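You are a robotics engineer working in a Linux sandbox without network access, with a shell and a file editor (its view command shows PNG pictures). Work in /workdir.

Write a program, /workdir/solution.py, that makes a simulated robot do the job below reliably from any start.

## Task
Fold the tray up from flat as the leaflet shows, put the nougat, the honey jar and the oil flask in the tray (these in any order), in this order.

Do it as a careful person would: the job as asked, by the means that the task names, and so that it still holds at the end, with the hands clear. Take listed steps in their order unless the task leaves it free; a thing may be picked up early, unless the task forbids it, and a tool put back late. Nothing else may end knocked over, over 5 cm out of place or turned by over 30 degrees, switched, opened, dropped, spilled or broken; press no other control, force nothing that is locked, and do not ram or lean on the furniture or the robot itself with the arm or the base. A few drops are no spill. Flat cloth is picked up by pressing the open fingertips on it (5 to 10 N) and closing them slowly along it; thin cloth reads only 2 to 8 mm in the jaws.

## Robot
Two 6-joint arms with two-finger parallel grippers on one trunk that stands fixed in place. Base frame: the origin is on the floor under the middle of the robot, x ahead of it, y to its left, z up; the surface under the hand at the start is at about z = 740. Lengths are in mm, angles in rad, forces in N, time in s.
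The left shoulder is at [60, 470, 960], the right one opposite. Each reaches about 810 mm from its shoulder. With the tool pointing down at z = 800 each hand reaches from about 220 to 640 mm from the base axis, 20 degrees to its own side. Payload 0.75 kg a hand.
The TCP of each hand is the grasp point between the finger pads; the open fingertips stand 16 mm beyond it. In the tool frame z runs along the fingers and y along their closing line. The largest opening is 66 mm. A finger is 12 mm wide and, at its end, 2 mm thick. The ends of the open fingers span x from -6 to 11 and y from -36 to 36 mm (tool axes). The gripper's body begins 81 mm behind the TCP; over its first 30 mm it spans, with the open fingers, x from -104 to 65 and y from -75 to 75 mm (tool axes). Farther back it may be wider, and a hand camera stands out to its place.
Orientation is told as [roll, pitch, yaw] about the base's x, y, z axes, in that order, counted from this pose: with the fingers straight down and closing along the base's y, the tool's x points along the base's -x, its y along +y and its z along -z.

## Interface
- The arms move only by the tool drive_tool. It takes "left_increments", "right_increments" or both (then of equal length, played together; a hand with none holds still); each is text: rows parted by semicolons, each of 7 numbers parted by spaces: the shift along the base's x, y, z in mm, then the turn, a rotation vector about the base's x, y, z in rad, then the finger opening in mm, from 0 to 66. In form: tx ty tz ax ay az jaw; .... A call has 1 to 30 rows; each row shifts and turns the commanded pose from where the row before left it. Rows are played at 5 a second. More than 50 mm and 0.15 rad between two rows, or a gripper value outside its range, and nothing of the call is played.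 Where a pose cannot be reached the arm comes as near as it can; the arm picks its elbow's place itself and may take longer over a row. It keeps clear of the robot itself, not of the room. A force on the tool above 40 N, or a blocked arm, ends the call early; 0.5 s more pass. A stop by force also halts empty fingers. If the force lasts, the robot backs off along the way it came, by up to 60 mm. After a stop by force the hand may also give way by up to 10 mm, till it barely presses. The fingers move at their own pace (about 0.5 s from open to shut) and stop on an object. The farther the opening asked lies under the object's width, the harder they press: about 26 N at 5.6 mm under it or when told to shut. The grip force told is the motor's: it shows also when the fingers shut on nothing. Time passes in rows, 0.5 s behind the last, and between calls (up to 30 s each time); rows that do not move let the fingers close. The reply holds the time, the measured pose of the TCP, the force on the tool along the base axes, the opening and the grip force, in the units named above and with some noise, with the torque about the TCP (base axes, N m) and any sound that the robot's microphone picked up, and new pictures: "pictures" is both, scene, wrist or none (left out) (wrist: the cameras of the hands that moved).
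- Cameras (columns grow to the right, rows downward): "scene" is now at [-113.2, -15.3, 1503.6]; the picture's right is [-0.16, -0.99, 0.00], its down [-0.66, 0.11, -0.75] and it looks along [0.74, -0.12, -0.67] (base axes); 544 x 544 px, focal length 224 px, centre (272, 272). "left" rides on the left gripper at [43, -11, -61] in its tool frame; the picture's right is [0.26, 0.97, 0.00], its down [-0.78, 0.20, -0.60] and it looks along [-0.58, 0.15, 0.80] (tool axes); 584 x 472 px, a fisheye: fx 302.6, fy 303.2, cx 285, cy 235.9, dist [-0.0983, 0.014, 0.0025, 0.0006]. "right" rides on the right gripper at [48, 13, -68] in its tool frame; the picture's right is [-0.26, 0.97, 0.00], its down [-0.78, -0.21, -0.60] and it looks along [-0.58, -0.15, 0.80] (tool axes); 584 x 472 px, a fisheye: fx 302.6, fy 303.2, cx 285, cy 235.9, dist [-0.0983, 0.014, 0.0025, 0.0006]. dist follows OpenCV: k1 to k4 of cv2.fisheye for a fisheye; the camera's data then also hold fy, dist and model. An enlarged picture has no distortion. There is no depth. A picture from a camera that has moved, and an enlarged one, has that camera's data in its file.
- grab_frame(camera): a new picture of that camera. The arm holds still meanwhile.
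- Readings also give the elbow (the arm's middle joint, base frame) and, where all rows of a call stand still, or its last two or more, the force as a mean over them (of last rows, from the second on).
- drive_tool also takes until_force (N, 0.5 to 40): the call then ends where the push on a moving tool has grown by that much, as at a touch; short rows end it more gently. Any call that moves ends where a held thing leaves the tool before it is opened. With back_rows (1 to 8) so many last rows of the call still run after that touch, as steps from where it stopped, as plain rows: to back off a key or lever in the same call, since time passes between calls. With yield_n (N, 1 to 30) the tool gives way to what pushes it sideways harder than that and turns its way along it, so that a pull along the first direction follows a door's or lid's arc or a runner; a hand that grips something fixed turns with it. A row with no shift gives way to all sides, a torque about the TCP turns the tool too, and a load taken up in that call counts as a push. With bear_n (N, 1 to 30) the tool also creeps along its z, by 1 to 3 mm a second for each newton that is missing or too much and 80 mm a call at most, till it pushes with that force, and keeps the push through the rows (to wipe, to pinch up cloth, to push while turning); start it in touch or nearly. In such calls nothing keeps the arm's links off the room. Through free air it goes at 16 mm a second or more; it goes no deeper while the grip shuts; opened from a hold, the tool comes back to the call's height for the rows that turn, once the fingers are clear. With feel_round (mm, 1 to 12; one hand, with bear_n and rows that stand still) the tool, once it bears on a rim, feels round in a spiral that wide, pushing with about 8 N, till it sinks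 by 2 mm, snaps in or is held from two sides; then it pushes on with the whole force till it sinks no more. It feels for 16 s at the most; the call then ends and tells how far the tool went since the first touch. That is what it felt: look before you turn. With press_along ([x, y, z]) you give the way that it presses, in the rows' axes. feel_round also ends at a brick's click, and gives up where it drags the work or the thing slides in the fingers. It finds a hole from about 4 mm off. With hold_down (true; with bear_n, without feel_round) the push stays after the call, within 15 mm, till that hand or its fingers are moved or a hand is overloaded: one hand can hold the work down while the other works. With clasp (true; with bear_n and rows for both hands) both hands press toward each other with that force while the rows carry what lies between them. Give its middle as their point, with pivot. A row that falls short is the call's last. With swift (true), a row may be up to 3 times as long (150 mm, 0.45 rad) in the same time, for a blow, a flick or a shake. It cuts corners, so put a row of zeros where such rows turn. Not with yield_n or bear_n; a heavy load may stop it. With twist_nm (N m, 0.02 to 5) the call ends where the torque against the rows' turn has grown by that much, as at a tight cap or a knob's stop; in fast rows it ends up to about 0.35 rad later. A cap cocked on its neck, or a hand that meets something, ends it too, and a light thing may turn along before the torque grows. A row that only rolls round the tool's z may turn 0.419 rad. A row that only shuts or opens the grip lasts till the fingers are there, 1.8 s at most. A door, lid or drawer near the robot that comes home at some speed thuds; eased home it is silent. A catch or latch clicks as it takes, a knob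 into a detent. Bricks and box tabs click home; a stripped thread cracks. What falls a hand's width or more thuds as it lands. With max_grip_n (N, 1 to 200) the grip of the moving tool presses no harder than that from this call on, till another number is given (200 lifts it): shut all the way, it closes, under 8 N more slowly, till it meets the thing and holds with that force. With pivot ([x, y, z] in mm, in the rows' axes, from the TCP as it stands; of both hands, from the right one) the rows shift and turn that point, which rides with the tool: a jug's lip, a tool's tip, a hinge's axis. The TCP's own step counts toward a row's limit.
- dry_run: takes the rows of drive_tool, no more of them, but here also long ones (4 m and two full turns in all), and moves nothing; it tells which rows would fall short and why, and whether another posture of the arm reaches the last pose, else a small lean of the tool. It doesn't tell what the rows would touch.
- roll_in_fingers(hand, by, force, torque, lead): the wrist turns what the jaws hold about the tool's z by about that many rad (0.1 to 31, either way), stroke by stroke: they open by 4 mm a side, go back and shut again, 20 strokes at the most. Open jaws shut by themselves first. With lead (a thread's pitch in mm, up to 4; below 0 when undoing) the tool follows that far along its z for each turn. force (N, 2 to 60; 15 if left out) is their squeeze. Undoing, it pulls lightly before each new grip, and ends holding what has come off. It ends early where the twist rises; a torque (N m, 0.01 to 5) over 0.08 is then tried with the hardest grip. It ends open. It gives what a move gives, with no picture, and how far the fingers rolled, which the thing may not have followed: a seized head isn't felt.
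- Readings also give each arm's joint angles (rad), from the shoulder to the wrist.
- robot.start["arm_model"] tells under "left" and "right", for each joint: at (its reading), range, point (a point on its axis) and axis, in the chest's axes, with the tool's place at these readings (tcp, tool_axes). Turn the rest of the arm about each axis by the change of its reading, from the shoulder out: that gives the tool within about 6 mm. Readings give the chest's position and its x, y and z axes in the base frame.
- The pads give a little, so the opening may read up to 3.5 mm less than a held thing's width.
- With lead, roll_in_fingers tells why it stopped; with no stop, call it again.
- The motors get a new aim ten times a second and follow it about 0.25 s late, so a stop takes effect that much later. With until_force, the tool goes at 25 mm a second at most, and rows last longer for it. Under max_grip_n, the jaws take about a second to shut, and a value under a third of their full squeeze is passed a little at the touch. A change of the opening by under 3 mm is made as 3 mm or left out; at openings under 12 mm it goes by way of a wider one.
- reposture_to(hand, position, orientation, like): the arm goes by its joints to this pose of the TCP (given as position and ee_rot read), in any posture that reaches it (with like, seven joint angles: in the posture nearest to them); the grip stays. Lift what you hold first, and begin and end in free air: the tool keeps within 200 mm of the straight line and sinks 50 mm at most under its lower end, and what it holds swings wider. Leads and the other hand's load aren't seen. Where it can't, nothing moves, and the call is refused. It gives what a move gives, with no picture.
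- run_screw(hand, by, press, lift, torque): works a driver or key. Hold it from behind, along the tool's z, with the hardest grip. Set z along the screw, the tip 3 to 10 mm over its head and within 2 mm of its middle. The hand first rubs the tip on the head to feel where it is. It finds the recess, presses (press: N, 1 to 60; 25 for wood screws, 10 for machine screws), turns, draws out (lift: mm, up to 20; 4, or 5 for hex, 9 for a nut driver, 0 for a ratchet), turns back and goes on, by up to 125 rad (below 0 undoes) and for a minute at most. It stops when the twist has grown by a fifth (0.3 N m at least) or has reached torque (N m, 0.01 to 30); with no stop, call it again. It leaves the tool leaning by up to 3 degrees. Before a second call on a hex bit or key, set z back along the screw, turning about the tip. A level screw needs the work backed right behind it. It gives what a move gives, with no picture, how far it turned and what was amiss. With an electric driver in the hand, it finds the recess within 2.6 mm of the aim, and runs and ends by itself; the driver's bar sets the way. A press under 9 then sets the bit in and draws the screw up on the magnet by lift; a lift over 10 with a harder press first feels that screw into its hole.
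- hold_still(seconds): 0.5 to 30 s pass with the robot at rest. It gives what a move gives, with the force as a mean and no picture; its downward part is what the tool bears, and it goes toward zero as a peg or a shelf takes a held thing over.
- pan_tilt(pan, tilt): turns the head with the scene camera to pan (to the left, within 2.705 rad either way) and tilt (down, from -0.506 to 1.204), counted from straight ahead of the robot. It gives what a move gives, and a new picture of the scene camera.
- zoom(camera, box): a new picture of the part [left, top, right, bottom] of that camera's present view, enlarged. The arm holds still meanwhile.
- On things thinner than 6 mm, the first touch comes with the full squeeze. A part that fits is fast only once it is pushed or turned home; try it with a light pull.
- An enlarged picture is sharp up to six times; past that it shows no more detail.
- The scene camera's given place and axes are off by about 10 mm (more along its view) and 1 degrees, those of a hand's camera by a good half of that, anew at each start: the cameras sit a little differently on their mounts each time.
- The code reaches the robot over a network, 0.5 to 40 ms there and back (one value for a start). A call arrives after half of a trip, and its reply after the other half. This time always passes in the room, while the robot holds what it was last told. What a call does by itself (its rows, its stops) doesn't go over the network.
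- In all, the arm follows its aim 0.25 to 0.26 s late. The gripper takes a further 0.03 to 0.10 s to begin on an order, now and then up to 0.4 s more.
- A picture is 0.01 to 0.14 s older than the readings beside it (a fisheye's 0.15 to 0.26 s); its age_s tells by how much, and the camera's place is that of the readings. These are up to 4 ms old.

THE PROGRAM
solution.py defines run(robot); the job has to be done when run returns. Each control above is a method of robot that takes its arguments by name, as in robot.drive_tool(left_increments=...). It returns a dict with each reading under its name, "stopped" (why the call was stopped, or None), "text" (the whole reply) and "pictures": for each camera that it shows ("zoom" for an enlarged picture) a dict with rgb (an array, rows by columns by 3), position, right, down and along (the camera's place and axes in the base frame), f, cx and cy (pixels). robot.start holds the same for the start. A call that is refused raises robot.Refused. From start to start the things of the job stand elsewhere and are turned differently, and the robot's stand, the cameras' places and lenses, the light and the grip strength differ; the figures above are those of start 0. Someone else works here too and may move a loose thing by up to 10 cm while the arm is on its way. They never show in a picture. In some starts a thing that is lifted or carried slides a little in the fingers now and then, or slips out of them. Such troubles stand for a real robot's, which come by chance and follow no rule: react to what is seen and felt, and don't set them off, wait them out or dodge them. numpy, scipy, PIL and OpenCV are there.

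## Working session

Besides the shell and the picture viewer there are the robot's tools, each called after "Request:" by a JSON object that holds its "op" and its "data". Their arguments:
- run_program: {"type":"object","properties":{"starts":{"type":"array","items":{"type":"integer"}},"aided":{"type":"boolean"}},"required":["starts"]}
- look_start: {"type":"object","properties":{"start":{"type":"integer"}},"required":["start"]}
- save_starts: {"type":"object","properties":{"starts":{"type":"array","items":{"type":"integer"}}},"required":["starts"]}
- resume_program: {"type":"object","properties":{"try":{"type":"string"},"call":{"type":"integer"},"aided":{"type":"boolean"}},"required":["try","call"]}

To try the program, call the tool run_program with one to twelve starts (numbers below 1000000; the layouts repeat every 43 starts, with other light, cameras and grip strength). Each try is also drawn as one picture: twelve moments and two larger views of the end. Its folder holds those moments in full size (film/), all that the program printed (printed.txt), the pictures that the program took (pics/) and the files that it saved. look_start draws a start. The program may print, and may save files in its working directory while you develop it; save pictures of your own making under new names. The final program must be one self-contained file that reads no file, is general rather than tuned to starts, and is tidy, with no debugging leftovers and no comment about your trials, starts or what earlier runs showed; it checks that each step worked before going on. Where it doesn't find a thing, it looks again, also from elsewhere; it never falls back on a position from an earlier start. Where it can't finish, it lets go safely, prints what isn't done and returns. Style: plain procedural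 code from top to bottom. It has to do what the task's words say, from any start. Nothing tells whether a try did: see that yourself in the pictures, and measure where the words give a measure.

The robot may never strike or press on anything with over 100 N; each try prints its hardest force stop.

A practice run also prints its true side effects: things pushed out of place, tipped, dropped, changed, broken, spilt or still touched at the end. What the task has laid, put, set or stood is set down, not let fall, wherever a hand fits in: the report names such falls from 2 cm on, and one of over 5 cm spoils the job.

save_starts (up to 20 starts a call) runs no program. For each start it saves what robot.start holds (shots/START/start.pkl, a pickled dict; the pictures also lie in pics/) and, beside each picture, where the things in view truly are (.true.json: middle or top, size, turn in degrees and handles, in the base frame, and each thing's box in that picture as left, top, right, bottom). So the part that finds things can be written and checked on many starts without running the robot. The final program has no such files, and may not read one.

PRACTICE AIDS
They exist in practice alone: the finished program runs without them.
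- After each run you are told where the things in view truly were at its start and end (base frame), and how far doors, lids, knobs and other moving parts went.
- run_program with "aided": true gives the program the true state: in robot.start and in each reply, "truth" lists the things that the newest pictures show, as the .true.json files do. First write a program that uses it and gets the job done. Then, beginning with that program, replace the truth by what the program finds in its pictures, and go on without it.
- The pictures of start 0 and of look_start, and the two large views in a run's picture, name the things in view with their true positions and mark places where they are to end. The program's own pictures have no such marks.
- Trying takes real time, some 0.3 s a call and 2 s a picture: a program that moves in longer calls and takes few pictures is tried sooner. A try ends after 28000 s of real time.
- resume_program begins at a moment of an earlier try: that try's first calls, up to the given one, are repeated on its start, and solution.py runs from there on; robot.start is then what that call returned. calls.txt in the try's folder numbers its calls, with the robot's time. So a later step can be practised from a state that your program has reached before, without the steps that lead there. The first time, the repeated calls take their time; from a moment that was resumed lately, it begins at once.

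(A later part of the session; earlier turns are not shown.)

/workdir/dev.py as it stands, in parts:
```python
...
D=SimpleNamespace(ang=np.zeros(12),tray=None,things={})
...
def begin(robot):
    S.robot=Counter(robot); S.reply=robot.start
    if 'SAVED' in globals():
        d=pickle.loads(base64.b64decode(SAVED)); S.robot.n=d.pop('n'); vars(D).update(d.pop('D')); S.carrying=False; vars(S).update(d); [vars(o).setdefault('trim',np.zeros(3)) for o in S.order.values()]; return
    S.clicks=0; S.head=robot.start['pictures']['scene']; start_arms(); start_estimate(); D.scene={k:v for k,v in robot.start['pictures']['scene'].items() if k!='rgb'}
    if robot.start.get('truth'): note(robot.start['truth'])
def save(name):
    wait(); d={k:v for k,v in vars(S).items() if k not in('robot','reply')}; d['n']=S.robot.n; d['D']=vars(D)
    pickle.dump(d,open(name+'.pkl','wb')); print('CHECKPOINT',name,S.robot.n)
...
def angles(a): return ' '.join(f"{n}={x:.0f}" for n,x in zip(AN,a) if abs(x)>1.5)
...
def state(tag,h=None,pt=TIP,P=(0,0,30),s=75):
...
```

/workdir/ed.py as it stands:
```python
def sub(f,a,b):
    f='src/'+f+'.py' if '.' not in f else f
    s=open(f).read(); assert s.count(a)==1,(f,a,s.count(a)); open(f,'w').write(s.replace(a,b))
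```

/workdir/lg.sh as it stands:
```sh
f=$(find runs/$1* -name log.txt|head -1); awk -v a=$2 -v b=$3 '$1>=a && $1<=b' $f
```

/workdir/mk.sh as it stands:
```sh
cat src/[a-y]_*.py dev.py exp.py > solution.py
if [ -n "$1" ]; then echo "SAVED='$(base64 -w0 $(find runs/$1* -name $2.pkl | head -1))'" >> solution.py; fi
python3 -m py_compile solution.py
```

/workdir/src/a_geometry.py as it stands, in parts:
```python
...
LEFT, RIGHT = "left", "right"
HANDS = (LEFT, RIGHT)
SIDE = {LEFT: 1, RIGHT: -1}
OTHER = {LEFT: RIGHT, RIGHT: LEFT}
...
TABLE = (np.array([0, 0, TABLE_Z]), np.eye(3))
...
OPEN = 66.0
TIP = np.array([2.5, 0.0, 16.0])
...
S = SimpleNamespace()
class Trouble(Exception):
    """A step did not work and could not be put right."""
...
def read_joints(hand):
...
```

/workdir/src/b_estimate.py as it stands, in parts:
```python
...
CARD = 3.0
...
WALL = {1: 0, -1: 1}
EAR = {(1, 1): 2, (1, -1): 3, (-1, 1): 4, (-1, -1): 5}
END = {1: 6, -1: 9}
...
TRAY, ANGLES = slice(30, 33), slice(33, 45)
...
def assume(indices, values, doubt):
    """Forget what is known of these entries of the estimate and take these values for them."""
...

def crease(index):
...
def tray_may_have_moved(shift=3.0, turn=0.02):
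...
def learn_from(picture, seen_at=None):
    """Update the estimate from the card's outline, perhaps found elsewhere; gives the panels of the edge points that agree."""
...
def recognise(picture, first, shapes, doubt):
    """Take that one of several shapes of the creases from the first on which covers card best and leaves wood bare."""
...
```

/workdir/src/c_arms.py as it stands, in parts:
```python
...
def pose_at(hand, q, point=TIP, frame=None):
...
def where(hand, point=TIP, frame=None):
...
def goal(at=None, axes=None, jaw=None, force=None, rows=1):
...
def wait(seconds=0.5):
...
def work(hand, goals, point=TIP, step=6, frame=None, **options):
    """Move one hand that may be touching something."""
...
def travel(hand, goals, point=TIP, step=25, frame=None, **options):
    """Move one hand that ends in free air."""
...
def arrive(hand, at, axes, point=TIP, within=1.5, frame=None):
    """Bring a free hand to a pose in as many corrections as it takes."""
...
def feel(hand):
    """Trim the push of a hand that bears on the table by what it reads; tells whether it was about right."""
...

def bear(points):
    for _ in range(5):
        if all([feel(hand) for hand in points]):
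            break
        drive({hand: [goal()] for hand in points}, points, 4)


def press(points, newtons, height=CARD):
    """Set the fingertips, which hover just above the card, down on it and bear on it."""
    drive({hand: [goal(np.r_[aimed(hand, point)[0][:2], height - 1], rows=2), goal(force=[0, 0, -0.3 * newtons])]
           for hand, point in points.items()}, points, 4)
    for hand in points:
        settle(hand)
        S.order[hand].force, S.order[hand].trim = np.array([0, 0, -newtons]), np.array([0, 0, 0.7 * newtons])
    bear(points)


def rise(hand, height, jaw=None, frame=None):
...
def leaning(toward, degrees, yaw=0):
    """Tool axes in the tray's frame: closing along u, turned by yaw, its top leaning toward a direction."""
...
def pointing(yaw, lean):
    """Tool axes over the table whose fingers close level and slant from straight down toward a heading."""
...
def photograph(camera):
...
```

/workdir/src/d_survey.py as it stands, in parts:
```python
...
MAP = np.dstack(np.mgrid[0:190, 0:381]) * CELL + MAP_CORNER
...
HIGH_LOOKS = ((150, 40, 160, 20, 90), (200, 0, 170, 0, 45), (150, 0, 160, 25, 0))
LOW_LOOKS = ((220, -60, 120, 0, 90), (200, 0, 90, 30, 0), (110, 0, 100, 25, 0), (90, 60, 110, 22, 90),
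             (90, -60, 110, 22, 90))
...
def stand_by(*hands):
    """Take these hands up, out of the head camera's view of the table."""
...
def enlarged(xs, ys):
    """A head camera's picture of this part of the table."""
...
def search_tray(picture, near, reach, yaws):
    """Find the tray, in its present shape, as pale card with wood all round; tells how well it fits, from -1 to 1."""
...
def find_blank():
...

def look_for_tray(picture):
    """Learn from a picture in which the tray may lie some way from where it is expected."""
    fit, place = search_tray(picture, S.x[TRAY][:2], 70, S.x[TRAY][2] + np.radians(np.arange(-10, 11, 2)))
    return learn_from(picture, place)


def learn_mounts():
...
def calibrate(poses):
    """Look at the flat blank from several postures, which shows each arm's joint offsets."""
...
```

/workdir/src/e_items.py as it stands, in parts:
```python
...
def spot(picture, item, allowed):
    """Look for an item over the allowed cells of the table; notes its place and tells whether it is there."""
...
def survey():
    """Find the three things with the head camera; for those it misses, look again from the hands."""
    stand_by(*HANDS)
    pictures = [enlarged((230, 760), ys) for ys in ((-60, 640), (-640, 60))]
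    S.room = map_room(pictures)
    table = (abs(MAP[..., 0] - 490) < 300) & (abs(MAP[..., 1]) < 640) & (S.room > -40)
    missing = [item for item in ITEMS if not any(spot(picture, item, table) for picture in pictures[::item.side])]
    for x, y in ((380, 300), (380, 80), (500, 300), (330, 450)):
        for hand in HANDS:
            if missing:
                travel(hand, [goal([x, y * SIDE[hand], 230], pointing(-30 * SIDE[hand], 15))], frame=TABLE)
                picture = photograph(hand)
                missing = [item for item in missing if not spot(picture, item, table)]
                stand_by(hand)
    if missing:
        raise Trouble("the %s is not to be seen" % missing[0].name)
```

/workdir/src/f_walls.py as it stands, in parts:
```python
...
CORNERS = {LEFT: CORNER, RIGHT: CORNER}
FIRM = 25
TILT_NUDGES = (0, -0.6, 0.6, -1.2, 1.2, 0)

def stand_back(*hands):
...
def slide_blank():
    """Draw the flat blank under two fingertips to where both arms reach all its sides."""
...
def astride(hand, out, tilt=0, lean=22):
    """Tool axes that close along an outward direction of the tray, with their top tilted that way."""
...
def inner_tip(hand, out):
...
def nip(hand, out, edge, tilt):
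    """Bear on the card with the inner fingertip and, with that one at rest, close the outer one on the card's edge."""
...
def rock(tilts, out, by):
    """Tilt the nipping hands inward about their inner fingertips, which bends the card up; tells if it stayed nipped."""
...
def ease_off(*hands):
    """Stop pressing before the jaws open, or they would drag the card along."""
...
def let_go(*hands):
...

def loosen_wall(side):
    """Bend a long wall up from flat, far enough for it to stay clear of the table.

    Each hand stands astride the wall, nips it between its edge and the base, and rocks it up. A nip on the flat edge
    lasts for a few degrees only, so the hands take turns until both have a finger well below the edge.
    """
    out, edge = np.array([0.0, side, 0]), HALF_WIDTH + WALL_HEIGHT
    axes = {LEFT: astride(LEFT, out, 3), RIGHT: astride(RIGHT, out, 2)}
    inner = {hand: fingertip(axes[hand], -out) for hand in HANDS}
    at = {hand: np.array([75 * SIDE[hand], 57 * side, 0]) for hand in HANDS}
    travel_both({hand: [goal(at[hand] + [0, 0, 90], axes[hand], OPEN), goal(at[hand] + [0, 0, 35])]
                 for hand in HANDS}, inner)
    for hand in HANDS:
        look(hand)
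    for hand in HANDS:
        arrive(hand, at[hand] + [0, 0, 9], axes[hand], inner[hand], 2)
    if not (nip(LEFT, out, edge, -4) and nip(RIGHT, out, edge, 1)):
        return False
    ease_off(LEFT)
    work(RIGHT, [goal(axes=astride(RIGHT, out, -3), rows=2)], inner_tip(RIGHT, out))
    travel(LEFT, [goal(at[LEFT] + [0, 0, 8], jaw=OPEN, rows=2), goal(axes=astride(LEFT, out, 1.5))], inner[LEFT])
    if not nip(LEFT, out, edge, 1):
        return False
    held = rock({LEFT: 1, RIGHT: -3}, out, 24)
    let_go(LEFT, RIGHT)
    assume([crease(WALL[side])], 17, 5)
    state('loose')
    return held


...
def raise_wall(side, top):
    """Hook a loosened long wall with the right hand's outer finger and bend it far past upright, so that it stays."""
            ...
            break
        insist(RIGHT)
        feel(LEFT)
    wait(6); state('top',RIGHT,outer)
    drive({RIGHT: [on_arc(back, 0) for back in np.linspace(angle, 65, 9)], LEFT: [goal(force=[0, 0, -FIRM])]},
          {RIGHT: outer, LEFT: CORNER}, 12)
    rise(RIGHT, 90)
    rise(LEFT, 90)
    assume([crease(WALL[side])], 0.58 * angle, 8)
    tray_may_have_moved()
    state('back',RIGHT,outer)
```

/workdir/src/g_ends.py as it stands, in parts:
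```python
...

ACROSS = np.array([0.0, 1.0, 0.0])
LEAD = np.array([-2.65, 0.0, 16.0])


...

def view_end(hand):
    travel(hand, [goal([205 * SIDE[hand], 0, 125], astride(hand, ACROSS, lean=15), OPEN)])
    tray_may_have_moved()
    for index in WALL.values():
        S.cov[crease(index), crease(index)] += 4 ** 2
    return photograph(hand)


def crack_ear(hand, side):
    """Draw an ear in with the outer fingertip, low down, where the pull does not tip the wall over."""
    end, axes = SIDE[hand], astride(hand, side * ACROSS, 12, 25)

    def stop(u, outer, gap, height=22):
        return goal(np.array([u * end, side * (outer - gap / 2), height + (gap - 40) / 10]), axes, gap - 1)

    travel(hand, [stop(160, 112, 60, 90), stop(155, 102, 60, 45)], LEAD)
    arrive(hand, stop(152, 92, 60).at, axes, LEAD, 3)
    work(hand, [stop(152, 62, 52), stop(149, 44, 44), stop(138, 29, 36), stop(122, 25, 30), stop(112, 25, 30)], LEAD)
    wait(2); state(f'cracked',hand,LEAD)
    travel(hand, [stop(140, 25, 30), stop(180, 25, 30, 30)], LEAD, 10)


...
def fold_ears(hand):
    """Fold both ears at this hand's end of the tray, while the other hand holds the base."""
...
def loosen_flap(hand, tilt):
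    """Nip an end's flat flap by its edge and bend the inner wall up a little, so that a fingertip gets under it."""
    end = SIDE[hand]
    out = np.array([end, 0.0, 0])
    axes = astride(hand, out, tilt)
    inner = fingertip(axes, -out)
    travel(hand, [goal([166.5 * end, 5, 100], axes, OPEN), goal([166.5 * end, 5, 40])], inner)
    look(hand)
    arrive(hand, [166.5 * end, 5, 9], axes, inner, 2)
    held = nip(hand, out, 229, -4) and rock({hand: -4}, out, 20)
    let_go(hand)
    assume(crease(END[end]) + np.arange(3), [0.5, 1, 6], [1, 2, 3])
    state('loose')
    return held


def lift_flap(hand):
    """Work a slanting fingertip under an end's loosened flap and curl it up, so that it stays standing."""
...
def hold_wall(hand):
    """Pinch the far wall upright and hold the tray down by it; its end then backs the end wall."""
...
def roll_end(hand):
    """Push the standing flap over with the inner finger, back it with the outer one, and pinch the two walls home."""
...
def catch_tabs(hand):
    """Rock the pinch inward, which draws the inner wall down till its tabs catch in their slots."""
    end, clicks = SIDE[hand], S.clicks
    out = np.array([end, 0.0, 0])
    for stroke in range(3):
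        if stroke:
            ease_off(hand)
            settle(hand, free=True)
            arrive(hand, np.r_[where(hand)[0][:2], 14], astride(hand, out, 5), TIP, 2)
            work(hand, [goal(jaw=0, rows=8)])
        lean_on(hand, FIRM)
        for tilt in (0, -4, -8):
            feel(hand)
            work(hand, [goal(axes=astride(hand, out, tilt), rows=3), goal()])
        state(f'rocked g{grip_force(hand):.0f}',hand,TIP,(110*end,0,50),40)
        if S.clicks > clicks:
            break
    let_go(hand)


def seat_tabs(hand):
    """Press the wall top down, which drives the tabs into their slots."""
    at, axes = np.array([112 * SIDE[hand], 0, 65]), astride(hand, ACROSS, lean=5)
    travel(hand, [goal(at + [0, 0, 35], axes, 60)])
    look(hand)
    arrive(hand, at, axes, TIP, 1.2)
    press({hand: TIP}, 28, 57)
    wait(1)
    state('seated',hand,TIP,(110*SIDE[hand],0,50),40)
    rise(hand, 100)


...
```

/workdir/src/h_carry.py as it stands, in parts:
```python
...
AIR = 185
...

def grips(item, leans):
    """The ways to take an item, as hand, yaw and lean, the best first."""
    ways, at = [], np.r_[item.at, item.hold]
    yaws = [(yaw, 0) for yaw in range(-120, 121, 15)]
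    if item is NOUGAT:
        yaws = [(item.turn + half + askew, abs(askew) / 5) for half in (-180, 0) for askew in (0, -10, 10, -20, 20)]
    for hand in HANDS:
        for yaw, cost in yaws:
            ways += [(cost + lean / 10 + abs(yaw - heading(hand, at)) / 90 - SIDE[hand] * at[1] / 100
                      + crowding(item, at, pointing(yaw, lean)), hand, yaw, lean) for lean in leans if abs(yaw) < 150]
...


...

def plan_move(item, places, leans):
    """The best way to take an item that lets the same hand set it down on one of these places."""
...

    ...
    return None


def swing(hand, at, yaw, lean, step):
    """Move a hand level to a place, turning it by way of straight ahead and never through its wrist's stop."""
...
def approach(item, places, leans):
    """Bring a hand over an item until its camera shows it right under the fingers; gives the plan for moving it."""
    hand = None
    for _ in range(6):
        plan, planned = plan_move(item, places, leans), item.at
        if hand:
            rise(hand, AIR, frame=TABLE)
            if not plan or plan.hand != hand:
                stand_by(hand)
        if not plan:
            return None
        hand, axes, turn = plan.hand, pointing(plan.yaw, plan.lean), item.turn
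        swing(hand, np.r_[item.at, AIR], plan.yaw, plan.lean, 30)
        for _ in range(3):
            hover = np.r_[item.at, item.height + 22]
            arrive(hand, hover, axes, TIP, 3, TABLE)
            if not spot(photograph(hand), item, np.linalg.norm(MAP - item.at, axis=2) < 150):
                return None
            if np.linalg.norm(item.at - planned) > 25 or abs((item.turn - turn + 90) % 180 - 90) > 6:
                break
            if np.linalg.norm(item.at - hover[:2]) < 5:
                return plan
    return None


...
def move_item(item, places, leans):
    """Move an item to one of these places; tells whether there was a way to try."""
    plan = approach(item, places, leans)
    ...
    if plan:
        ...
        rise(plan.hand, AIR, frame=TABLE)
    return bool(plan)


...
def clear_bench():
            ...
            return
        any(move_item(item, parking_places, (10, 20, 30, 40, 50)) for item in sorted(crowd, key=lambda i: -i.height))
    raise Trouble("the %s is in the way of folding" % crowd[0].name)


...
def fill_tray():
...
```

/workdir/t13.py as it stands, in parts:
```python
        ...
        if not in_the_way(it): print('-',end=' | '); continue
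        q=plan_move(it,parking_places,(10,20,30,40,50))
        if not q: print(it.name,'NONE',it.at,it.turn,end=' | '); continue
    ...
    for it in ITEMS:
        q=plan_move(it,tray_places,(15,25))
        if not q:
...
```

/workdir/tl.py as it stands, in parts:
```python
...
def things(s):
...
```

```bash
cd /workdir && python3 - <<'E'
exec(open('/workdir/ed.py').read())
# carrying
sub('h_carry','''    hand = None
    for _ in range(6):
        plan, planned = plan_move(item, places, leans), item.at
        if hand:
            rise(hand, AIR, frame=TABLE)
            if not plan or plan.hand != hand:
                stand_by(hand)
        if not plan:
            return None
        hand, axes, turn = plan.hand, pointing(plan.yaw, plan.lean), item.turn
        swing(hand, np.r_[item.at, AIR], plan.yaw, plan.lean, 30)
        for _ in range(3):
            hover = np.r_[item.at, item.height + 22]
            arrive(hand, hover, axes, TIP, 3, TABLE)
            if not spot(photograph(hand), item, np.linalg.norm(MAP - item.at, axis=2) < 150):
                return None
            if np.linalg.norm(item.at - planned) > 25 or abs((item.turn - turn + 90) % 180 - 90) > 6:
                break
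            if np.linalg.norm(item.at - hover[:2]) < 5:
                return plan
    return None
''','''    hand = None
    for _ in range(4):
        plan, planned, turn = plan_move(item, places), item.at, item.turn
        if not plan or hand == OTHER[plan.hand]:
            return None
        hand = plan.hand
        swing(hand, np.r_[item.at, AIR], plan.yaw, plan.lean, 30)
        for _ in range(3):
            hover = np.r_[item.at, item.height + 22]
            arrive(hand, hover, pointing(plan.yaw, plan.lean), TIP, 3, TABLE)
            seen = spot(photograph(hand), item, np.linalg.norm(MAP - item.at, axis=2) < 150)
            if not seen or np.linalg.norm(item.at - planned) > 25 or abs((item.turn - turn + 90) % 180 - 90) > 8:
                break
            if np.linalg.norm(item.at - hover[:2]) < 5:
                return plan
        rise(hand, AIR, frame=TABLE)
        if not seen:
            break
    return None
''')
s=open('src/h_carry.py').read()
s=s.replace('places, leans)','places)').replace('grips(item, leans):\n        if','grips(item, (15, 25) if places is tray_places else range(-10, 51, 10)):\n        if')
s=s.replace('cost + lean / 10 +','cost + abs(lean - 8) / 10 +').replace(', (10, 20, 30, 40, 50))',')')
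s=s.replace('move_item(item, tray_places, (15, 25)) or move_item(item, parking_places)','move_item(item, tray_places if plan_move(item, tray_places) else parking_places)')
s=s.replace('''        any(move_item(item, parking_places) for item in sorted(crowd, key=lambda i: -i.height))
''','''        for item in crowd[::-1]:
            if plan_move(item, parking_places):
                move_item(item, parking_places)
                break
''').replace('''; tells whether there was a way to try."""''','''; the next survey shows whether it got there."""''').replace('    return bool(plan)\n','')
open('src/h_carry.py','w').write(s)
# survey
sub('d_survey','''def look_for_tray(picture):''','''def follow_tray():
    """See with the head camera whether the tray still lies where it was left."""
    x, y, yaw = S.x[TRAY]
    picture = enlarged((x - 150, x + 150), (y - 330, y + 330))
    fit, place = search_tray(picture, S.x[TRAY][:2], 130, yaw + np.radians(np.arange(-30, 31, 2)))
    if fit > 0.35 and (abs(place - S.x[TRAY]) > [10, 10, 0.07]).any():
        assume(TRAY, place, [10, 10, 0.05])
        learn_from(picture, place)


def look_for_tray(picture):''')
sub('e_items','''    stand_by(*HANDS)
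    pictures''','''    stand_by(*HANDS)
    follow_tray()
    pictures''')
# arms
sub('c_arms','''def bear(points):
    for _ in range(5):
        if all([feel(hand) for hand in points]):
            break''','''def bear(points, floor=-20):
    for _ in range(5):
        if all([feel(hand) for hand in points]) or any(where(hand)[0][2] < floor for hand in points):
            break''')
sub('c_arms','''np.array([0, 0, 0.7 * newtons])
    bear(points)''','''np.array([0, 0, 0.7 * newtons])
    bear(points, height - 8 if height > CARD else -20)''')
# walls
sub('f_walls','''    if not (nip(LEFT, out, edge, -4) and nip(RIGHT, out, edge, 1)):
        return False
    ease_off(LEFT)
    work(RIGHT, [goal(axes=astride(RIGHT, out, -3), rows=2)], inner_tip(RIGHT, out))
    travel(LEFT, [goal(at[LEFT] + [0, 0, 8], jaw=OPEN, rows=2), goal(axes=astride(LEFT, out, 1.5))], inner[LEFT])
    if not nip(LEFT, out, edge, 1):
        return False
    held = rock({LEFT: 1, RIGHT: -3}, out, 24)
    let_go(LEFT, RIGHT)
    assume([crease(WALL[side])], 17, 5)
    state('loose')
''','''    held = nip(LEFT, out, edge, -4) and nip(RIGHT, out, edge, 1)
    if held:
        ease_off(LEFT)
        work(RIGHT, [goal(axes=astride(RIGHT, out, -3), rows=2)], inner_tip(RIGHT, out))
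        travel(LEFT, [goal(at[LEFT] + [0, 0, 8], jaw=OPEN, rows=2), goal(axes=astride(LEFT, out, 1.5 + nudge))], inner[LEFT])
        held = nip(LEFT, out, edge, 1) and rock({LEFT: 1, RIGHT: -3}, out, 24)
    let_go(LEFT, RIGHT)
    assume([crease(WALL[side])], 17, 5)
    state('loose %s' % held)
''')
sub('f_walls','def loosen_wall(side):','def loosen_wall(side, nudge):')
sub('f_walls','astride(LEFT, out, 3), RIGHT: astride(RIGHT, out, 2)}','astride(LEFT, out, 3 + nudge), RIGHT: astride(RIGHT, out, 2 + nudge)}')
sub('f_walls','''    assume([crease(WALL[side])], 0.58 * angle, 8)
    tray_may_have_moved()
    state('back',RIGHT,outer)
''','''    state('back',RIGHT,outer)


def view_end(hand):
    travel(hand, [goal([205 * SIDE[hand], 0, 125], astride(hand, ACROSS, lean=15), OPEN)])
    tray_may_have_moved()
    for index in WALL.values():
        S.cov[crease(index), crease(index)] += 4 ** 2
    return photograph(hand)


def fold_wall(side, top):
    angle = 0
    for nudge in TILT_NUDGES:
        if angle > 9 or loosen_wall(side, nudge):
            raise_wall(side, top)
        angle = recognise(view_end(RIGHT), WALL[side], [80, 0, 14, 28, 42, 56], 6)[0]
        print('wall', round(angle))
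        if angle > 66:
            return
    raise Trouble("a long wall does not stand up")
''')
sub('f_walls','FIRM = 25\n','ACROSS = np.array([0.0, 1.0, 0.0])\nFIRM = 25\n')
s=open('src/g_ends.py').read()
a=s.index('def view_end'); b=s.index('def crack_ear'); s=s[:a]+s[b:]; s=s.replace('ACROSS = np.array([0.0, 1.0, 0.0])\n','')
a=s.index('def seat_tabs'); s=s[:a]+'''def seat_tabs(hand, pinch):
    """Press the wall top down, above where it was pinched, which drives the tabs into their slots."""
    at, axes = np.r_[pose_at(hand, pinch)[0][:2] - [SIDE[hand], 0], 65], astride(hand, ACROSS, lean=5)
    travel(hand, [goal(at + [0, 0, 35], axes, 60)])
    arrive(hand, at, axes, TIP, 1.2)
    press({hand: TIP}, 28, 57)
    wait(1)
    state('seated',hand,TIP,(110*SIDE[hand],0,50),40)
    rise(hand, 100)


FLAT, STANDING, CURLED, CLOSED = (0.5, 1, 6), (48, 2, 9), (52, 43, 62), (89.5, 83, 96)


def end_shape(hand, *shapes):
    """Which of these shapes an end is seen to have; the first is the likely one."""
    travel(hand, [goal([175 * SIDE[hand], 60, 150], leaning([SIDE[hand], 0], 8), OPEN)])
    known = S.x.copy(), S.cov.copy()
    seen = recognise(photograph(hand), END[SIDE[hand]], shapes, 5)
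    shape = min(shapes, key=lambda shape: np.linalg.norm(seen - shape))
    if shape == CLOSED:
        S.x, S.cov = known
        assume(crease(END[SIDE[hand]]) + np.arange(3), CLOSED, 0.5)
    state(f'shape {seen.round()} :')
    return shape


def close_end(hand):
    """Raise an end wall, roll it over the ears and lock its tabs, while the other hand holds the tray."""
    stand_back(hand)
    hold_wall(OTHER[hand])
    shape = FLAT
    for nudge in TILT_NUDGES * 2:
        if shape == FLAT:
            if loosen_flap(hand, 2.7 + nudge):
                lift_flap(hand)
                shape = end_shape(hand, STANDING, FLAT)
            continue
        clicks = S.clicks
        roll_end(hand)
        pinch = catch_tabs(hand)
        shape = end_shape(hand, CLOSED, FLAT, STANDING, CURLED)
        for _ in range(3):
            if shape == CLOSED:
                seat_tabs(hand, pinch)
                shape = end_shape(hand, CLOSED, FLAT, STANDING, CURLED)
            if S.clicks >= clicks + 2:
                break
        if shape == CLOSED:
            break
    let_go(OTHER[hand])
    if shape != CLOSED:
        raise Trouble("an end wall does not close")
    assume([crease(EAR[SIDE[hand], side]) for side in WALL], 89.5, 0.5)
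    assume([crease(index) for index in WALL.values()], 89, 1)
'''
s=s.replace('''            break
    let_go(hand)


def seat''','''            break
    pinch = read_joints(hand)
    let_go(hand)
    return pinch


def seat''').replace('till its tabs catch in their slots."""','till its tabs catch; gives the pinch\'s joint angles."""')
open('src/g_ends.py','w').write(s)
sub('dev.py','''def save(name):
    wait(); d={k:v for k,v in vars(S).items() if k not in('robot','reply')}; d['n']=S.robot.n; d['D']=vars(D)''','''def save(name):
    wait(); d={k:v for k,v in vars(S).items() if k not in('robot','reply')}; d['n']=S.robot.n; d['D']=vars(D); d['items']=[(getattr(i,'at',None),getattr(i,'turn',0)) for i in ITEMS]''')
sub('dev.py','''S.carrying=False; vars(S).update(d);''','''S.carrying=False; [vars(i).update(at=a,turn=t) for i,(a,t) in zip(ITEMS,d.pop('items',[]))]; vars(S).update(d);''')
open('dev.py','a').write('''def items():
    print('ITEMS',*[(n[:3],D.things[n]['centre'],D.things[n].get('tilt')) for n in('nougat','honey jar','oil flask') if n in D.things])
''')
E
cat > exp.py <<'E'
STAGES=[('cal',lambda:(stand_by(*HANDS),find_blank(),learn_mounts(),calibrate(HIGH_LOOKS))),
 ('parked',lambda:(clear_bench(),items())),
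 ('slid',lambda:(slide_blank(),state('slid'),calibrate(LOW_LOOKS),clear_bench())),
 ('near',lambda:fold_wall(1,156)),('walls',lambda:fold_wall(-1,130)),
 ('ears',lambda:[fold_ears(h) for h in HANDS]),
 ('left',lambda:(clear_bench(),close_end(LEFT))),('folded',lambda:close_end(RIGHT)),
 ('filled',lambda:(fill_tray(),items()))]
def run(robot):
    begin(robot); names=[n for n,_ in STAGES]
    try:
        for name,f in STAGES[names.index(S.stage)+1 if hasattr(S,'stage') else 0:]:
            f(); S.stage=name; save(name)
            if name==LAST: break
    except Trouble as t: print('TROUBLE',t)
LAST='filled'
E
sh mk.sh; sed -i 's/,(10,20,30,40,50))/)/g; s/,(15,25))/)/g' t13.py; python3 t13.py | sed -n '28p;31p'
```

```text
27 - | l -30 10 c0 [500 490] | l -64 40 c0 [340 515] | l -20 15 [63  0] ; l 0 15 [-9  0] ; r 45 15 [-72   0] ; 1s
30 r 0 0 c0 [ 340 -490] | l 0 -10 c2 [340 490] | l -94 10 c0 [500 490] | l 0 15 [63  0] ; l 0 15 [-9  0] ; r 0 15 [-72   0] ; 0s
```

Request:
{"op": "run_program", "data": {"starts": [3,11], "aided": true}}

```text
start 3: the program ran to its end; ended at 1378 s after 1192 calls; force stops 0; side effects: none; picture: runs/061_start3/film.png
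truly, at the start (base frame, mm): tray middle [253.0, -65.0, 741.0], turned 77.0 degrees; nougat middle [493.0, 203.0, 756.0], turned -52.0 degrees; tray inside top [249.0, -64.0, 743.0], turned 77.0 degrees; honey jar middle [410.0, 292.0, 772.0], turned -95.0 degrees; oil flask middle [276.0, -322.0, 803.0], turned 158.0 degrees; tray left front ear middle [310.0, -227.0, 741.0], turned to 0.0 degrees (shut 90.0, open 0.0); tray right inner wall middle [298.0, 134.0, 741.0], turned to 0.0 degrees (shut 90.0, open 0.0); tray right wall top middle [292.0, 105.0, 741.0], turned to 0.0 degrees (shut 90.0, open 0.0); tray right outer wall middle [285.0, 76.0, 741.0], turned to 0.0 degrees (shut 90.0, open 0.0); tray right front ear middle [374.0, 55.0, 741.0], turned to 0.0 degrees (shut 90.0, open 0.0); tray front wall middle [343.0, -86.0, 741.0], turned to 0.0 degrees (shut 90.0, open 0.0); tray left outer wall middle [220.0, -207.0, 741.0], turned to 0.0 degrees (shut 90.0, open 0.0); tray right back ear middle [195.0, 96.0, 741.0], turned to 0.0 degrees (shut 90.0, open 0.0); tray left wall top middle [214.0, -236.0, 741.0], turned to 0.0 degrees (shut 90.0, open 0.0); tray left inner wall middle [207.0, -264.0, 741.0], turned to 0.0 degrees (shut 90.0, open 0.0); tray back wall middle [162.0, -45.0, 741.0], turned to 0.0 degrees (shut 90.0, open 0.0)
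truly, at the end (base frame, mm): tray middle [378.0, -19.0, 741.0], turned 88.0 degrees; nougat middle [566.0, 495.0, 756.0], turned -3.0 degrees; tray inside top [374.0, -19.0, 743.0], turned 88.0 degrees; honey jar middle [406.0, 494.0, 772.0], turned -66.0 degrees; oil flask middle [336.0, -490.0, 803.0], turned 127.0 degrees; tray front wall middle [451.0, -22.0, 767.0], turned to 76.2 degrees (shut 90.0, open 0.0); tray left front ear middle [418.0, -138.0, 773.0], turned to 84.3 degrees (shut 90.0, open 0.0); tray right inner wall middle [383.0, 107.0, 798.0], turned to 72.5 degrees (shut 90.0, open 0.0); tray right wall top middle [384.0, 132.0, 787.0], turned to 37.2 degrees (shut 90.0, open 0.0); tray left back ear middle [334.0, -134.0, 770.0], turned to 87.8 degrees (shut 90.0, open 0.0); tray right back ear middle [343.0, 99.0, 770.0], turned to 86.8 degrees (shut 90.0, open 0.0); tray right outer wall middle [383.0, 116.0, 763.0], turned to 52.0 degrees (shut 90.0, open 0.0); tray left outer wall middle [373.0, -164.0, 742.0], turned to 0.2 degrees (shut 90.0, open 0.0); tray back wall middle [309.0, -17.0, 768.0], turned to 83.5 degrees (shut 90.0, open 0.0); tray right front ear middle [426.0, 96.0, 773.0], turned to 86.1 degrees (shut 90.0, open 0.0); tray left wall top middle [372.0, -194.0, 742.0], turned to -0.0 degrees (shut 90.0, open 0.0)
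truly, parts that move: tray left front ear turns from 90 (shut) to 0 (open) degrees: 0 at the start, 0 to 145.1 on the way, 84.3 at the end; tray right inner wall turns from 90 (shut) to 0 (open) degrees: 0 at the start, 0 to 121.2 on the way, 72.5 at the end; tray right wall top turns from 90 (shut) to 0 (open) degrees: 0 at the start, 0 to 67.6 on the way, 37.2 at the end; tray right outer wall turns from 90 (shut) to 0 (open) degrees: 0 at the start, -0.1 to 90.5 on the way, 52 at the end; tray right front ear turns from 90 (shut) to 0 (open) degrees: 0 at the start, 0 to 147.4 on the way, 86.1 at the end; tray front wall turns from 90 (shut) to 0 (open) degrees: 0 at the start, 0 to 130.5 on the way, 76.2 at the end; tray left outer wall turns from 90 (shut) to 0 (open) degrees: 0 at the start, 0 to 0.3 on the way, 0.2 at the end; tray right back ear turns from 90 (shut) to 0 (open) degrees: 0 at the start, -13.9 to 149.1 on the way, 86.8 at the end
116 | tray 382 -14 90 
rocked g22 #933 t1111 tip [116   0  12] F [ 5  5 26] w 9.4  | tray 380 -12 90 
shape [53. 44. 64.] : #941 t1118  LN=87 LF=88 Lo=52 Lt=37 Li=72 | tray 380 -12 90 
roll 158 #953 t1135 tip [107  -5  29] F [6 4 4] w 23.0 LN=90 LF=90 Lo=90 Lt=51 Li=102 | tray 381 -13 90 
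tilt 5 g22 #956 t1138 tip [116  -7  28] F [-7 -8  2] w 8.8 Lt=59 Li=121 | tray 382 -16 90 
rocked g22 #965 t1146 tip [113  -7  27] F [ 7  6 26] w 9.4 Lt=62 Li=117 | tray 382 -16 90 
rocked g22 #979 t1160 tip [113  -5  13] F [ 5  4 24] w 9.6 Lt=64 Li=116 | tray 382 -16 90 
rocked g22 #995 t1175 tip [114  -3  14] F [ 5  5 25] w 9.4  | tray 381 -14 89 
shape [54. 44. 64.] : #1003 t1182  LN=87 LF=88 Lo=52 Lt=37 Li=72 | tray 381 -14 89 
roll 158 #1015 t1198 tip [107  -4  29] F [5 4 2] w 23.6 LN=90 LF=90 Lo=90 Lt=51 Li=101 | tray 381 -15 89 
tilt 5 g20 #1018 t1201 tip [117  -5  28] F [-7 -8  2] w 8.8 Lt=59 Li=120 | tray 382 -17 89 
rocked g22 #1027 t1209 tip [114  -5  27] F [ 7  6 27] w 9.2 Lt=62 Li=117 | tray 382 -17 89 
rocked g22 #1041 t1223 tip [114  -4  12] F [ 6  4 23] w 9.6 Lt=64 Li=115 | tray 382 -17 89 
rocked g22 #1057 t1238 tip [114   0  13] F [ 3  6 25] w 9.6 Li=115 | tray 382 -16 89 
shape [54. 44. 64.] : #1065 t1246  LN=87 LF=88 Lo=52 Lt=37 Li=72 | tray 382 -16 89 
  # 1076 row 3 (left hand): the held thing left the tool; the commanded pose is now
roll 158 #1079 t1264 tip [108  -2  24] F [4 2 2] w 22.4 LN=89 LF=90 Lo=89 Lt=53 Li=105 | tray 382 -17 89 
tilt 5 g22 #1082 t1267 tip [117  -3  23] F [-9 -8  1] w 9.0 Lo=90 Lt=59 Li=120 | tray 382 -18 89 
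rocked g22 #1091 t1275 tip [113  -4  22] F [ 8  7 28] w 9.2 Lt=63 Li=116 | tray 382 -18 89 
rocked g22 #1107 t1290 tip [113   0  13] F [ 3  5 26] w 9.4 Lt=65 Li=115 | tray 383 -18 89 
rocked g22 #1120 t1303 tip [116   1  11] F [ 6  5 26] w 9.4  | tray 381 -16 89 
shape [53. 44. 64.] : #1128 t1310  LN=87 LF=88 Lo=52 Lt=37 Li=72 | tray 381 -16 89 
roll 158 #1140 t1326 tip [106  -2  28] F [7 5 4] w 22.2 F=91 LN=90 LF=90 Lo=90 Lt=51 Li=104 | tray 382 -19 89 
tilt 5 g22 #1143 t1330 tip [116  -3  27] F [-7 -7  2] w 8.8 Lt=59 Li=121 | tray 383 -20 89 
rocked g22 #1152 t1337 tip [112  -3  26] F [ 7  5 25] w 9.4 Lt=63 Li=117 | tray 383 -20 89 
rocked g22 #1165 t1351 tip [112  -1  14] F [ 7  4 25] w 9.6 Lt=64 Li=116 | tray 383 -20 89 
rocked g22 #1180 t1366 tip [113   1  15] F [ 5  8 25] w 9.6  | tray 382 -19 89 
shape [54. 44. 64.] : #1188 t1373  LN=87 LF=88 Lo=52 Lt=37 Li=72 | tray 382 -19 89 
TROUBLE an end wall does not close

start 11: the program ran to its end; ended at 938 s after 743 calls; force stops 0; side effects: none; picture: runs/061_start11/film.png
truly, at the start (base frame, mm): tray middle [507.0, 13.0, 741.0], turned 80.0 degrees; nougat middle [339.0, 291.0, 756.0], turned 76.0 degrees; tray inside top [503.0, 14.0, 743.0], turned 80.0 degrees; honey jar middle [396.0, 194.0, 772.0], turned -87.0 degrees; oil flask middle [294.0, -365.0, 803.0], turned -28.0 degrees; tray left back ear middle [392.0, -113.0, 741.0], turned to 0.0 degrees (shut 90.0, open 0.0); tray left wall top middle [477.0, -159.0, 741.0], turned to 0.0 degrees (shut 90.0, open 0.0); tray left outer wall middle [482.0, -129.0, 741.0], turned to 0.0 degrees (shut 90.0, open 0.0); tray left inner wall middle [472.0, -188.0, 741.0], turned to 0.0 degrees (shut 90.0, open 0.0); tray back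 wall middle [416.0, 30.0, 741.0], turned to 0.0 degrees (shut 90.0, open 0.0); tray left front ear middle [573.0, -145.0, 741.0], turned to 0.0 degrees (shut 90.0, open 0.0); tray front wall middle [599.0, -3.0, 741.0], turned to 0.0 degrees (shut 90.0, open 0.0); tray right back ear middle [442.0, 172.0, 741.0], turned to 0.0 degrees (shut 90.0, open 0.0); tray right outer wall middle [533.0, 156.0, 741.0], turned to 0.0 degrees (shut 90.0, open 0.0); tray right wall top middle [538.0, 186.0, 741.0], turned to 0.0 degrees (shut 90.0, open 0.0); tray right front ear middle [623.0, 140.0, 741.0], turned to 0.0 degrees (shut 90.0, open 0.0)
truly, at the end (base frame, mm): tray middle [398.0, -22.0, 741.0], turned 86.0 degrees; nougat middle [562.0, 495.0, 756.0], turned -179.0 degrees; tray inside top [394.0, -22.0, 743.0], turned 86.0 degrees; honey jar middle [402.0, 492.0, 772.0], turned -43.0 degrees; oil flask middle [345.0, -490.0, 803.0], turned -57.0 degrees; tray right inner wall middle [413.0, 176.0, 764.0], turned to 18.4 degrees (shut 90.0, open 0.0); tray front wall middle [471.0, -28.0, 767.0], turned to 74.2 degrees (shut 90.0, open 0.0); tray right wall top middle [411.0, 152.0, 747.0], turned to 14.0 degrees (shut 90.0, open 0.0); tray right front ear middle [454.0, 101.0, 773.0], turned to 66.4 degrees (shut 90.0, open 0.0); tray left front ear middle [435.0, -153.0, 773.0], turned to 65.4 degrees (shut 90.0, open 0.0); tray right outer wall middle [409.0, 122.0, 744.0], turned to 4.8 degrees (shut 90.0, open 0.0); tray right back ear middle [367.0, 97.0, 770.0], turned to 87.5 degrees (shut 90.0, open 0.0); tray left back ear middle [349.0, -135.0, 770.0], turned to 87.6 degrees (shut 90.0, open 0.0); tray left outer wall middle [387.0, -167.0, 742.0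], turned to 0.0 degrees (shut 90.0, open 0.0); tray back wall middle [328.0, -17.0, 768.0], turned to 83.4 degrees (shut 90.0, open 0.0); tray left wall top middle [384.0, -197.0, 742.0], turned to 0.0 degrees (shut 90.0, open 0.0)
truly, parts that move: tray left back ear turns from 90 (shut) to 0 (open) degrees: 0 at the start, -12.7 to 149.6 on the way, 87.6 at the end; tray left wall top turns from 90 (shut) to 0 (open) degrees: 0 at the start, 0 to 0 on the way, 0 at the end; tray left outer wall turns from 90 (shut) to 0 (open) degrees: 0 at the start, 0 to 0.3 on the way, 0 at the end; tray left inner wall turns from 90 (shut) to 0 (open) degrees: 0 at the start, 0 to 0 on the way, -0 at the end; tray back wall turns from 90 (shut) to 0 (open) degrees: 0 at the start, 0 to 140.7 on the way, 83.4 at the end; tray left front ear turns from 90 (shut) to 0 (open) degrees: 0 at the start, -0.1 to 115.1 on the way, 65.4 at the end; tray front wall turns from 90 (shut) to 0 (open) degrees: 0 at the start, 0 to 130.3 on the way, 74.2 at the end; tray right back ear turns from 90 (shut) to 0 (open) degrees: 0 at the start, -12.7 to 149.5 on the way, 87.5 at the end
.0], 0) ('oil', [345.0, -490.0, 803.0], 0)
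CHECKPOINT parked 118
slid #145 t179   | tray 404 -15 86 
CHECKPOINT slid 175
loose True #223 t274  N=16 | tray 405 -16 86 
top #252 t307 tip [-28  32  30] F [-15  13  23] w 53.8 N=141 LN=-13 RN=-13 | tray 405 -16 86 
back #256 t313 tip [-29  95  84] F [ 3 -1 -3] w 52.1 N=83 LN=-0 RN=-0 | tray 405 -16 86 
wall 83
CHECKPOINT near 260
loose True #316 t379  F=17 | tray 397 -17 87 
top #339 t408 tip [-30 -41  36] F [-5  0  3] w 52.4 F=128 | tray 397 -17 87 
back #343 t413 tip [-29 -90  82] F [ 0 -1 -5] w 52.1 F=74 | tray 397 -16 87 
wall 73
CHECKPOINT walls 347
cracked #362 t443 tip [111   9  18] F [3 4 2] w 30.5 LN=98 | tray 398 -14 87 
ironed g0.8 #369 t458 tip [78 56 32] F [-3 -3 -2] w 25.2 N=90 LN=149 | tray 398 -14 87 
ear #375 t464  N=83 LN=88 | tray 398 -14 87 
cracked #380 t474 tip [115 -10  19] F [4 5 2] w 28.8 F=71 LN=90 LF=89 | tray 398 -14 87 
ironed g0.9 #387 t492 tip [107 -77  29] F [10  2  0] w 25.5 F=66 LN=88 LF=113 | tray 399 -15 86 
ear #393 t498  F=73 LF=66 | tray 399 -15 86 
cracked #408 t523 tip [-115    8   18] F [-4  2  2] w 30.5 RN=90 | tray 399 -18 86 
ironed g1.4 #415 t539 tip [-76  56  32] F [-1  2 -4] w 25.8 N=90 RN=150 | tray 399 -18 86 
ear #421 t545  N=84 RN=88 | tray 399 -18 86 
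cracked #426 t554 tip [-114   -8   18] F [-4  5  1] w 29.4 F=70 RN=91 RF=91 | tray 399 -18 86 
ironed g0.9 #433 t573 tip [-104  -77   28] F [-9 -3 -3] w 25.5 F=68 RN=88 RF=113 | tray 402 -16 88 
ear #439 t579  F=73 RF=66 | tray 402 -16 88 
CHECKPOINT ears 441
held #466 t614 tip [-37 -67  32] F [ 6 -4 22] w 2.0 F=92 | tray 403 -16 89 
loose #489 t643  LF=71 Li=11 | tray 403 -17 88 
shape [ 4. 11. 16.] : #505 t674  F=90 LF=66 Lo=5 Lt=14 | tray 401 -20 88 
loose #524 t694  F=91 Lo=2 Lt=17 Li=13 | tray 401 -20 88 
loose #542 t712  Lt=8 | tray 401 -19 88 
  # 563 row 2 (left hand): the held thing left the tool; the commanded pose is now
loose #569 t744  LF=76 Lo=1 Lt=13 Li=14 | tray 403 -20 88 
shape [ 3. 10. 14.] : #585 t775  LF=70 Lo=3 Lt=12 Li=13 | tray 403 -21 88 
loose #603 t793  LF=66 Lo=1 Lt=9 Li=14 | tray 403 -21 88 
  # 621 row 2 (left hand): the held thing left the tool; the commanded pose is now
loose #629 t824  LF=71 Lt=14 Li=18 | tray 405 -22 87 
loose #650 t845  LF=66 | tray 405 -22 87 
loose #668 t863   | tray 405 -22 87 
loose #684 t879   | tray 405 -22 87 
loose #703 t898   | tray 405 -22 87 
loose #720 t915   | tray 405 -22 87 
loose #739 t933   | tray 405 -22 87 
TROUBLE an end wall does not close
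```

```bash
cd /workdir && head -62 runs/061_start3/printed.txt | cut -c1-150; echo; sh lg.sh 061_start11 376 392 | cut -c1-150; echo; sh lg.sh 061_start3 0 2000 | grep -n "iron_ear" | sed -n 7,12p | cut -c1-150
```

```text
CHECKPOINT cal 26
took g22.1 #42 t54 tip [-242  -82   61] F [-1  0  0] w 37.8  | tray 253 -65 77 
set True #49 t61 tip [-394 -179   61] F [ 0  3 14] w 37.8  | tray 253 -65 77 
took g22.5 #67 t83 tip [-393 -177   58] F [0 4 0] w 37.8  | tray 253 -65 77 
set True #74 t89 tip [-395 -179   58] F [-3  9 12] w 38.0  | tray 253 -65 77 
took g21.6 #92 t110 tip [381 -75  29] F [0 2 3] w 51.2  | tray 253 -65 77 
set True #100 t119 tip [578 -26  29] F [ 0  2 10] w 51.2  | tray 253 -65 77 
took g5.9 #121 t144 tip [ 312 -177    8] F [0 2 3] w 46.8  | tray 253 -65 77 
set True #129 t154 tip [ 614 -183    8] F [-1  5  4] w 46.6  | tray 253 -65 77 
ITEMS ('nou', [566.0, 495.0, 756.0], 0) ('hon', [406.0, 494.0, 772.0], 0) ('oil', [336.0, -490.0, 803.0], 0)
CHECKPOINT parked 136
slid #153 t184   | tray 381 1 90 
CHECKPOINT slid 183
loose True #233 t281  N=18 | tray 384 0 89 
top #261 t313 tip [-25  31  30] F [-11  12  18] w 54.2 N=141 LN=-14 RN=-14 | tray 384 0 89 
back #265 t319 tip [-27  89  85] F [ 4 -3 -2] w 52.4 N=84 LN=-1 RN=-1 | tray 384 0 89 
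wall 83
CHECKPOINT near 269
loose True #320 t382  F=18 | tray 378 -2 91 
top #342 t411 tip [-31 -40  36] F [-3 -2  3] w 51.8 F=130 | tray 379 -4 91 
back #346 t416 tip [-27 -93  81] F [ 1  0 -3] w 51.2 F=76 | tray 379 -4 91 
wall 75
CHECKPOINT walls 350
cracked #363 t445 tip [113   7  20] F [2 1 2] w 28.2 LN=93 | tray 380 -3 91 
ironed g1.4 #370 t461 tip [77 56 32] F [-1  2 -5] w 25.2 N=90 LN=149 | tray 380 -3 91 
ear #376 t467  N=84 LN=88 | tray 380 -3 91 
cracked #381 t476 tip [114 -10  19] F [2 4 1] w 28.4 N=82 F=75 LF=92 | tray 380 -3 91 
ironed g1.1 #388 t492 tip [ 82 -59  29] F [-1 -5 -3] w 26.2 N=81 F=83 LF=146 | tray 380 -3 91 
ear #394 t498  F=76 LF=86 | tray 380 -3 91 
cracked #408 t523 tip [-115    7   19] F [-4  3  2] w 29.0 RN=91 | tray 380 -4 91 
ironed g1.3 #415 t539 tip [-77  55  32] F [-1  2 -5] w 24.8 N=92 RN=150 | tray 380 -4 91 
ear #421 t545  N=84 RN=88 | tray 380 -4 91 
cracked #426 t554 tip [-113  -11   20] F [-5  5  2] w 28.4 RN=90 RF=94 | tray 380 -4 91 
ironed g1.2 #433 t570 tip [-84 -59  31] F [ 1 -4  0] w 26.2 N=82 F=84 RN=88 RF=144 | tray 380 -4 91 
ear #439 t577  F=76 RF=85 | tray 380 -4 91 
CHECKPOINT ears 441
held #467 t613 tip [-40 -66  30] F [ 7 -6 20] w 2.0 F=92 | tray 380 -4 91 
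loose #490 t640  Li=8 | tray 380 -5 91 
shape [47.  2.  9.] : #506 t671  LF=90 Lo=47 Lt=1 Li=10 | tray 379 -6 91 
  # 519 row 3 (left hand): the held thing left the tool; the commanded pose is now
roll 158 #522 t690 tip [107  -2  23] F [2 2 3] w 23.6 N=83 LN=89 Lo=88 Lt=64 Li=94 | tray 380 -7 91 
tilt 5 g22 #525 t693 tip [117  -2  22] F [-7 -6  3] w 8.8 Lo=90 Lt=60 Li=119 | tray 380 -8 91 
rocked g22 #534 t701 tip [114  -2  21] F [ 6  4 25] w 9.4 Lt=63 Li=117 | tray 380 -8 91 
rocked g22 #549 t715 tip [114  -1  13] F [ 4  6 27] w 9.4 Lt=64 Li=115 | tray 380 -8 91 
rocked g22 #562 t728 tip [115   1  14] F [ 5  5 27] w 9.4  | tray 379 -7 91 
shape [53. 43. 63.] : #570 t736  LN=87 LF=89 Lo=52 Lt=37 Li=71 | tray 379 -7 91 
  # 580 row 4 (left hand): the held thing left the tool; the commanded pose is now
roll 158 #584 t754 tip [109  -2  22] F [6 4 4] w 22.2 LN=89 LF=90 Lo=89 Lt=54 Li=106 | tray 379 -8 91 
tilt 5 g18 #587 t757 tip [118  -3  20] F [-9 -9  0] w 9.0 Lo=90 Lt=59 Li=120 | tray 379 -8 91 
rocked g19 #596 t765 tip [115  -2  11] F [ 3  2 25] w 9.6 Lt=64 Li=116 | tray 379 -8 91 
rocked g22 #612 t780 tip [116   1  14] F [ 4  6 27] w 9.6  | tray 379 -7 91 
rocked g22 #625 t793 tip [118   0  12] F [ 5  5 25] w 9.4  | tray 377 -5 90 
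shape [52. 43. 64.] : #633 t801  LN=86 LF=89 Lo=52 Lt=37 Li=72 | tray 377 -5 90 
roll 158 #645 t816 tip [108  -5  31] F [7 5 4] w 22.2 LN=90 LF=90 Lo=90 Lt=51 Li=102 | tray 378 -6 90 
tilt 5 g22 #648 t820 tip [117  -6  29] F [-8 -8  0] w 8.8 Lt=59 Li=121 | tray 378 -8 90 
rocked g22 #657 t828 tip [114  -6  28] F [ 5  3 25] w 9.2 Lt=62 Li=118 | tray 378 -8 90 
rocked g22 #671 t841 tip [114  -5  13] F [ 6  4 25] w 9.6 Lt=64 Li=116 | tray 378 -8 90 
rocked g21 #686 t856 tip [114   0  14] F [ 5  8 27] w 9.4  | tray 378 -8 90 
shape [53. 44. 64.] : #694 t863  LN=87 LF=88 Lo=52 Lt=37 Li=72 | tray 378 -8 90 
roll 158 #706 t879 tip [107  -4  30] F [6 4 2] w 22.4 LN=90 LF=90 Lo=90 Lt=51 Li=103 | tray 379 -9 90 
tilt 5 g22 #709 t882 tip [116  -5  28] F [-6 -7  2] w 8.8 Lt=59 Li=121 | tray 379 -10 91 
rocked g22 #717 t889 tip [113  -5  27] F [ 8  5 24] w 9.2 Lt=62 Li=118 | tray 379 -10 91 

376 crack_ear l n6 aim 155 -72 47 err -0.8 0.2 0.5 rot 0.0 0.1 0.2 F 0 0 0 | -1 -1 2 jaw 59 58.5 0 
377 crack_ear l n3 aim 152 -62 24 err 0.7 -1.1 -0.5 rot 0.0 0.1 0.1 F 0 0 0 | -2 -1 2 jaw 59 58.5 0 
378 crack_ear l n16 aim 112 -10 21 err 3.7 0.4 -2.5 rot -0.0 -0.3 0.1 F 0 0 0 | 5 7 2 jaw 29 28.8 0 
381 crack_ear l n8 aim 180 -10 29 err 1.3 3.0 -4.0 rot 0.4 -0.2 -0.3 F 0 0 0 | -3 -5 -4 jaw 29 29.1 0 
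382 iron_ear l n6 aim 180 -70 32 err -0.9 2.0 -0.3 rot 0.1 -0.1 -0.6 F 0 0 0 | 2 4 2 jaw 51 51.0 0 
383 iron_ear l n20 aim 78 -54 32 err 31.0 -21.5 -4.3 rot 0.1 -1.3 3.3 F 0 0 0 | 14 6 3 jaw 26 25.5 1 
384 iron_ear l n7 aim 78 -54 32 err 30.1 -22.1 -3.6 rot -0.3 -0.9 3.2 F 0 0 0 | 7 -2 -2 jaw 26 25.5 1 
385 iron_ear l n7 aim 78 -54 32 err 29.9 -21.9 -3.4 rot -0.2 -0.9 3.1 F 0 0 0 | 11 3 0 jaw 26 25.5 0 
388 iron_ear l n7 aim 125 -55 32 err 1.4 -0.6 -5.2 rot 0.0 -0.5 -0.2 F 0 0 0 | -4 -7 -4 jaw 33 33.0 0 
389 rise l n6 aim 131 -56 100 err -0.4 -1.5 1.0 rot -0.0 0.0 0.2 F 0 0 0 | -1 0 -3 jaw 33 33.0 0 
390 view_end l n4 aim 205 0 125 err -0.9 -3.0 10.0 rot -0.6 0.5 -0.3 F 0 0 0 | -3 -6 -2 jaw 66 66.1 0 
392 learn left 184 [1.1 5.1 0. ] [-0.  -0.1  0.8] [-0. -1. -0. -0.  0. -0. -0.  0.  0.  0.  0.  0.]
392 recognise 3 [    0. -2557. -1436.  -532.  -278.]
392 learn left 184 [0.1 0.1 0. ] [-0. -0.  0.] [-0. -0. -0. -0.  0. -0. -0.  0.  0.  0.  0.  0.]

392:384 iron_ear l n21 aim 78 -54 32 err 6.0 -8.2 -3.0 rot -0.4 -0.4 0.6 F 0 0 0 | 6 5 1 jaw 26 26.0 1 
393:385 iron_ear l n2 aim 78 -54 32 err 4.6 -6.2 -3.2 rot -0.2 -0.2 0.5 F 0 0 0 | -2 -6 -2 jaw 26 26.0 1 
394:386 iron_ear l n2 aim 78 -54 32 err 4.5 -5.8 -3.2 rot 0.0 -0.2 0.9 F 0 0 0 | -1 -4 -3 jaw 26 26.0 1 
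395:389 iron_ear l n7 aim 125 -55 32 err -0.4 -2.4 -3.4 rot -0.1 -0.2 -0.1 F 0 0 0 | -4 -6 -3 jaw 33 32.8 0 
413:410 iron_ear r n5 aim -180 70 32 err -1.2 -0.4 0.6 rot 0.1 0.0 -0.0 F 0 0 0 | 3 -4 -4 jaw 51 51.0 0 
414:411 iron_ear r n21 aim -78 55 32 err -4.1 1.3 -3.2 rot 0.8 0.6 0.1 F 0 0 0 | -5 4 2 jaw 26 23.8 1 
```

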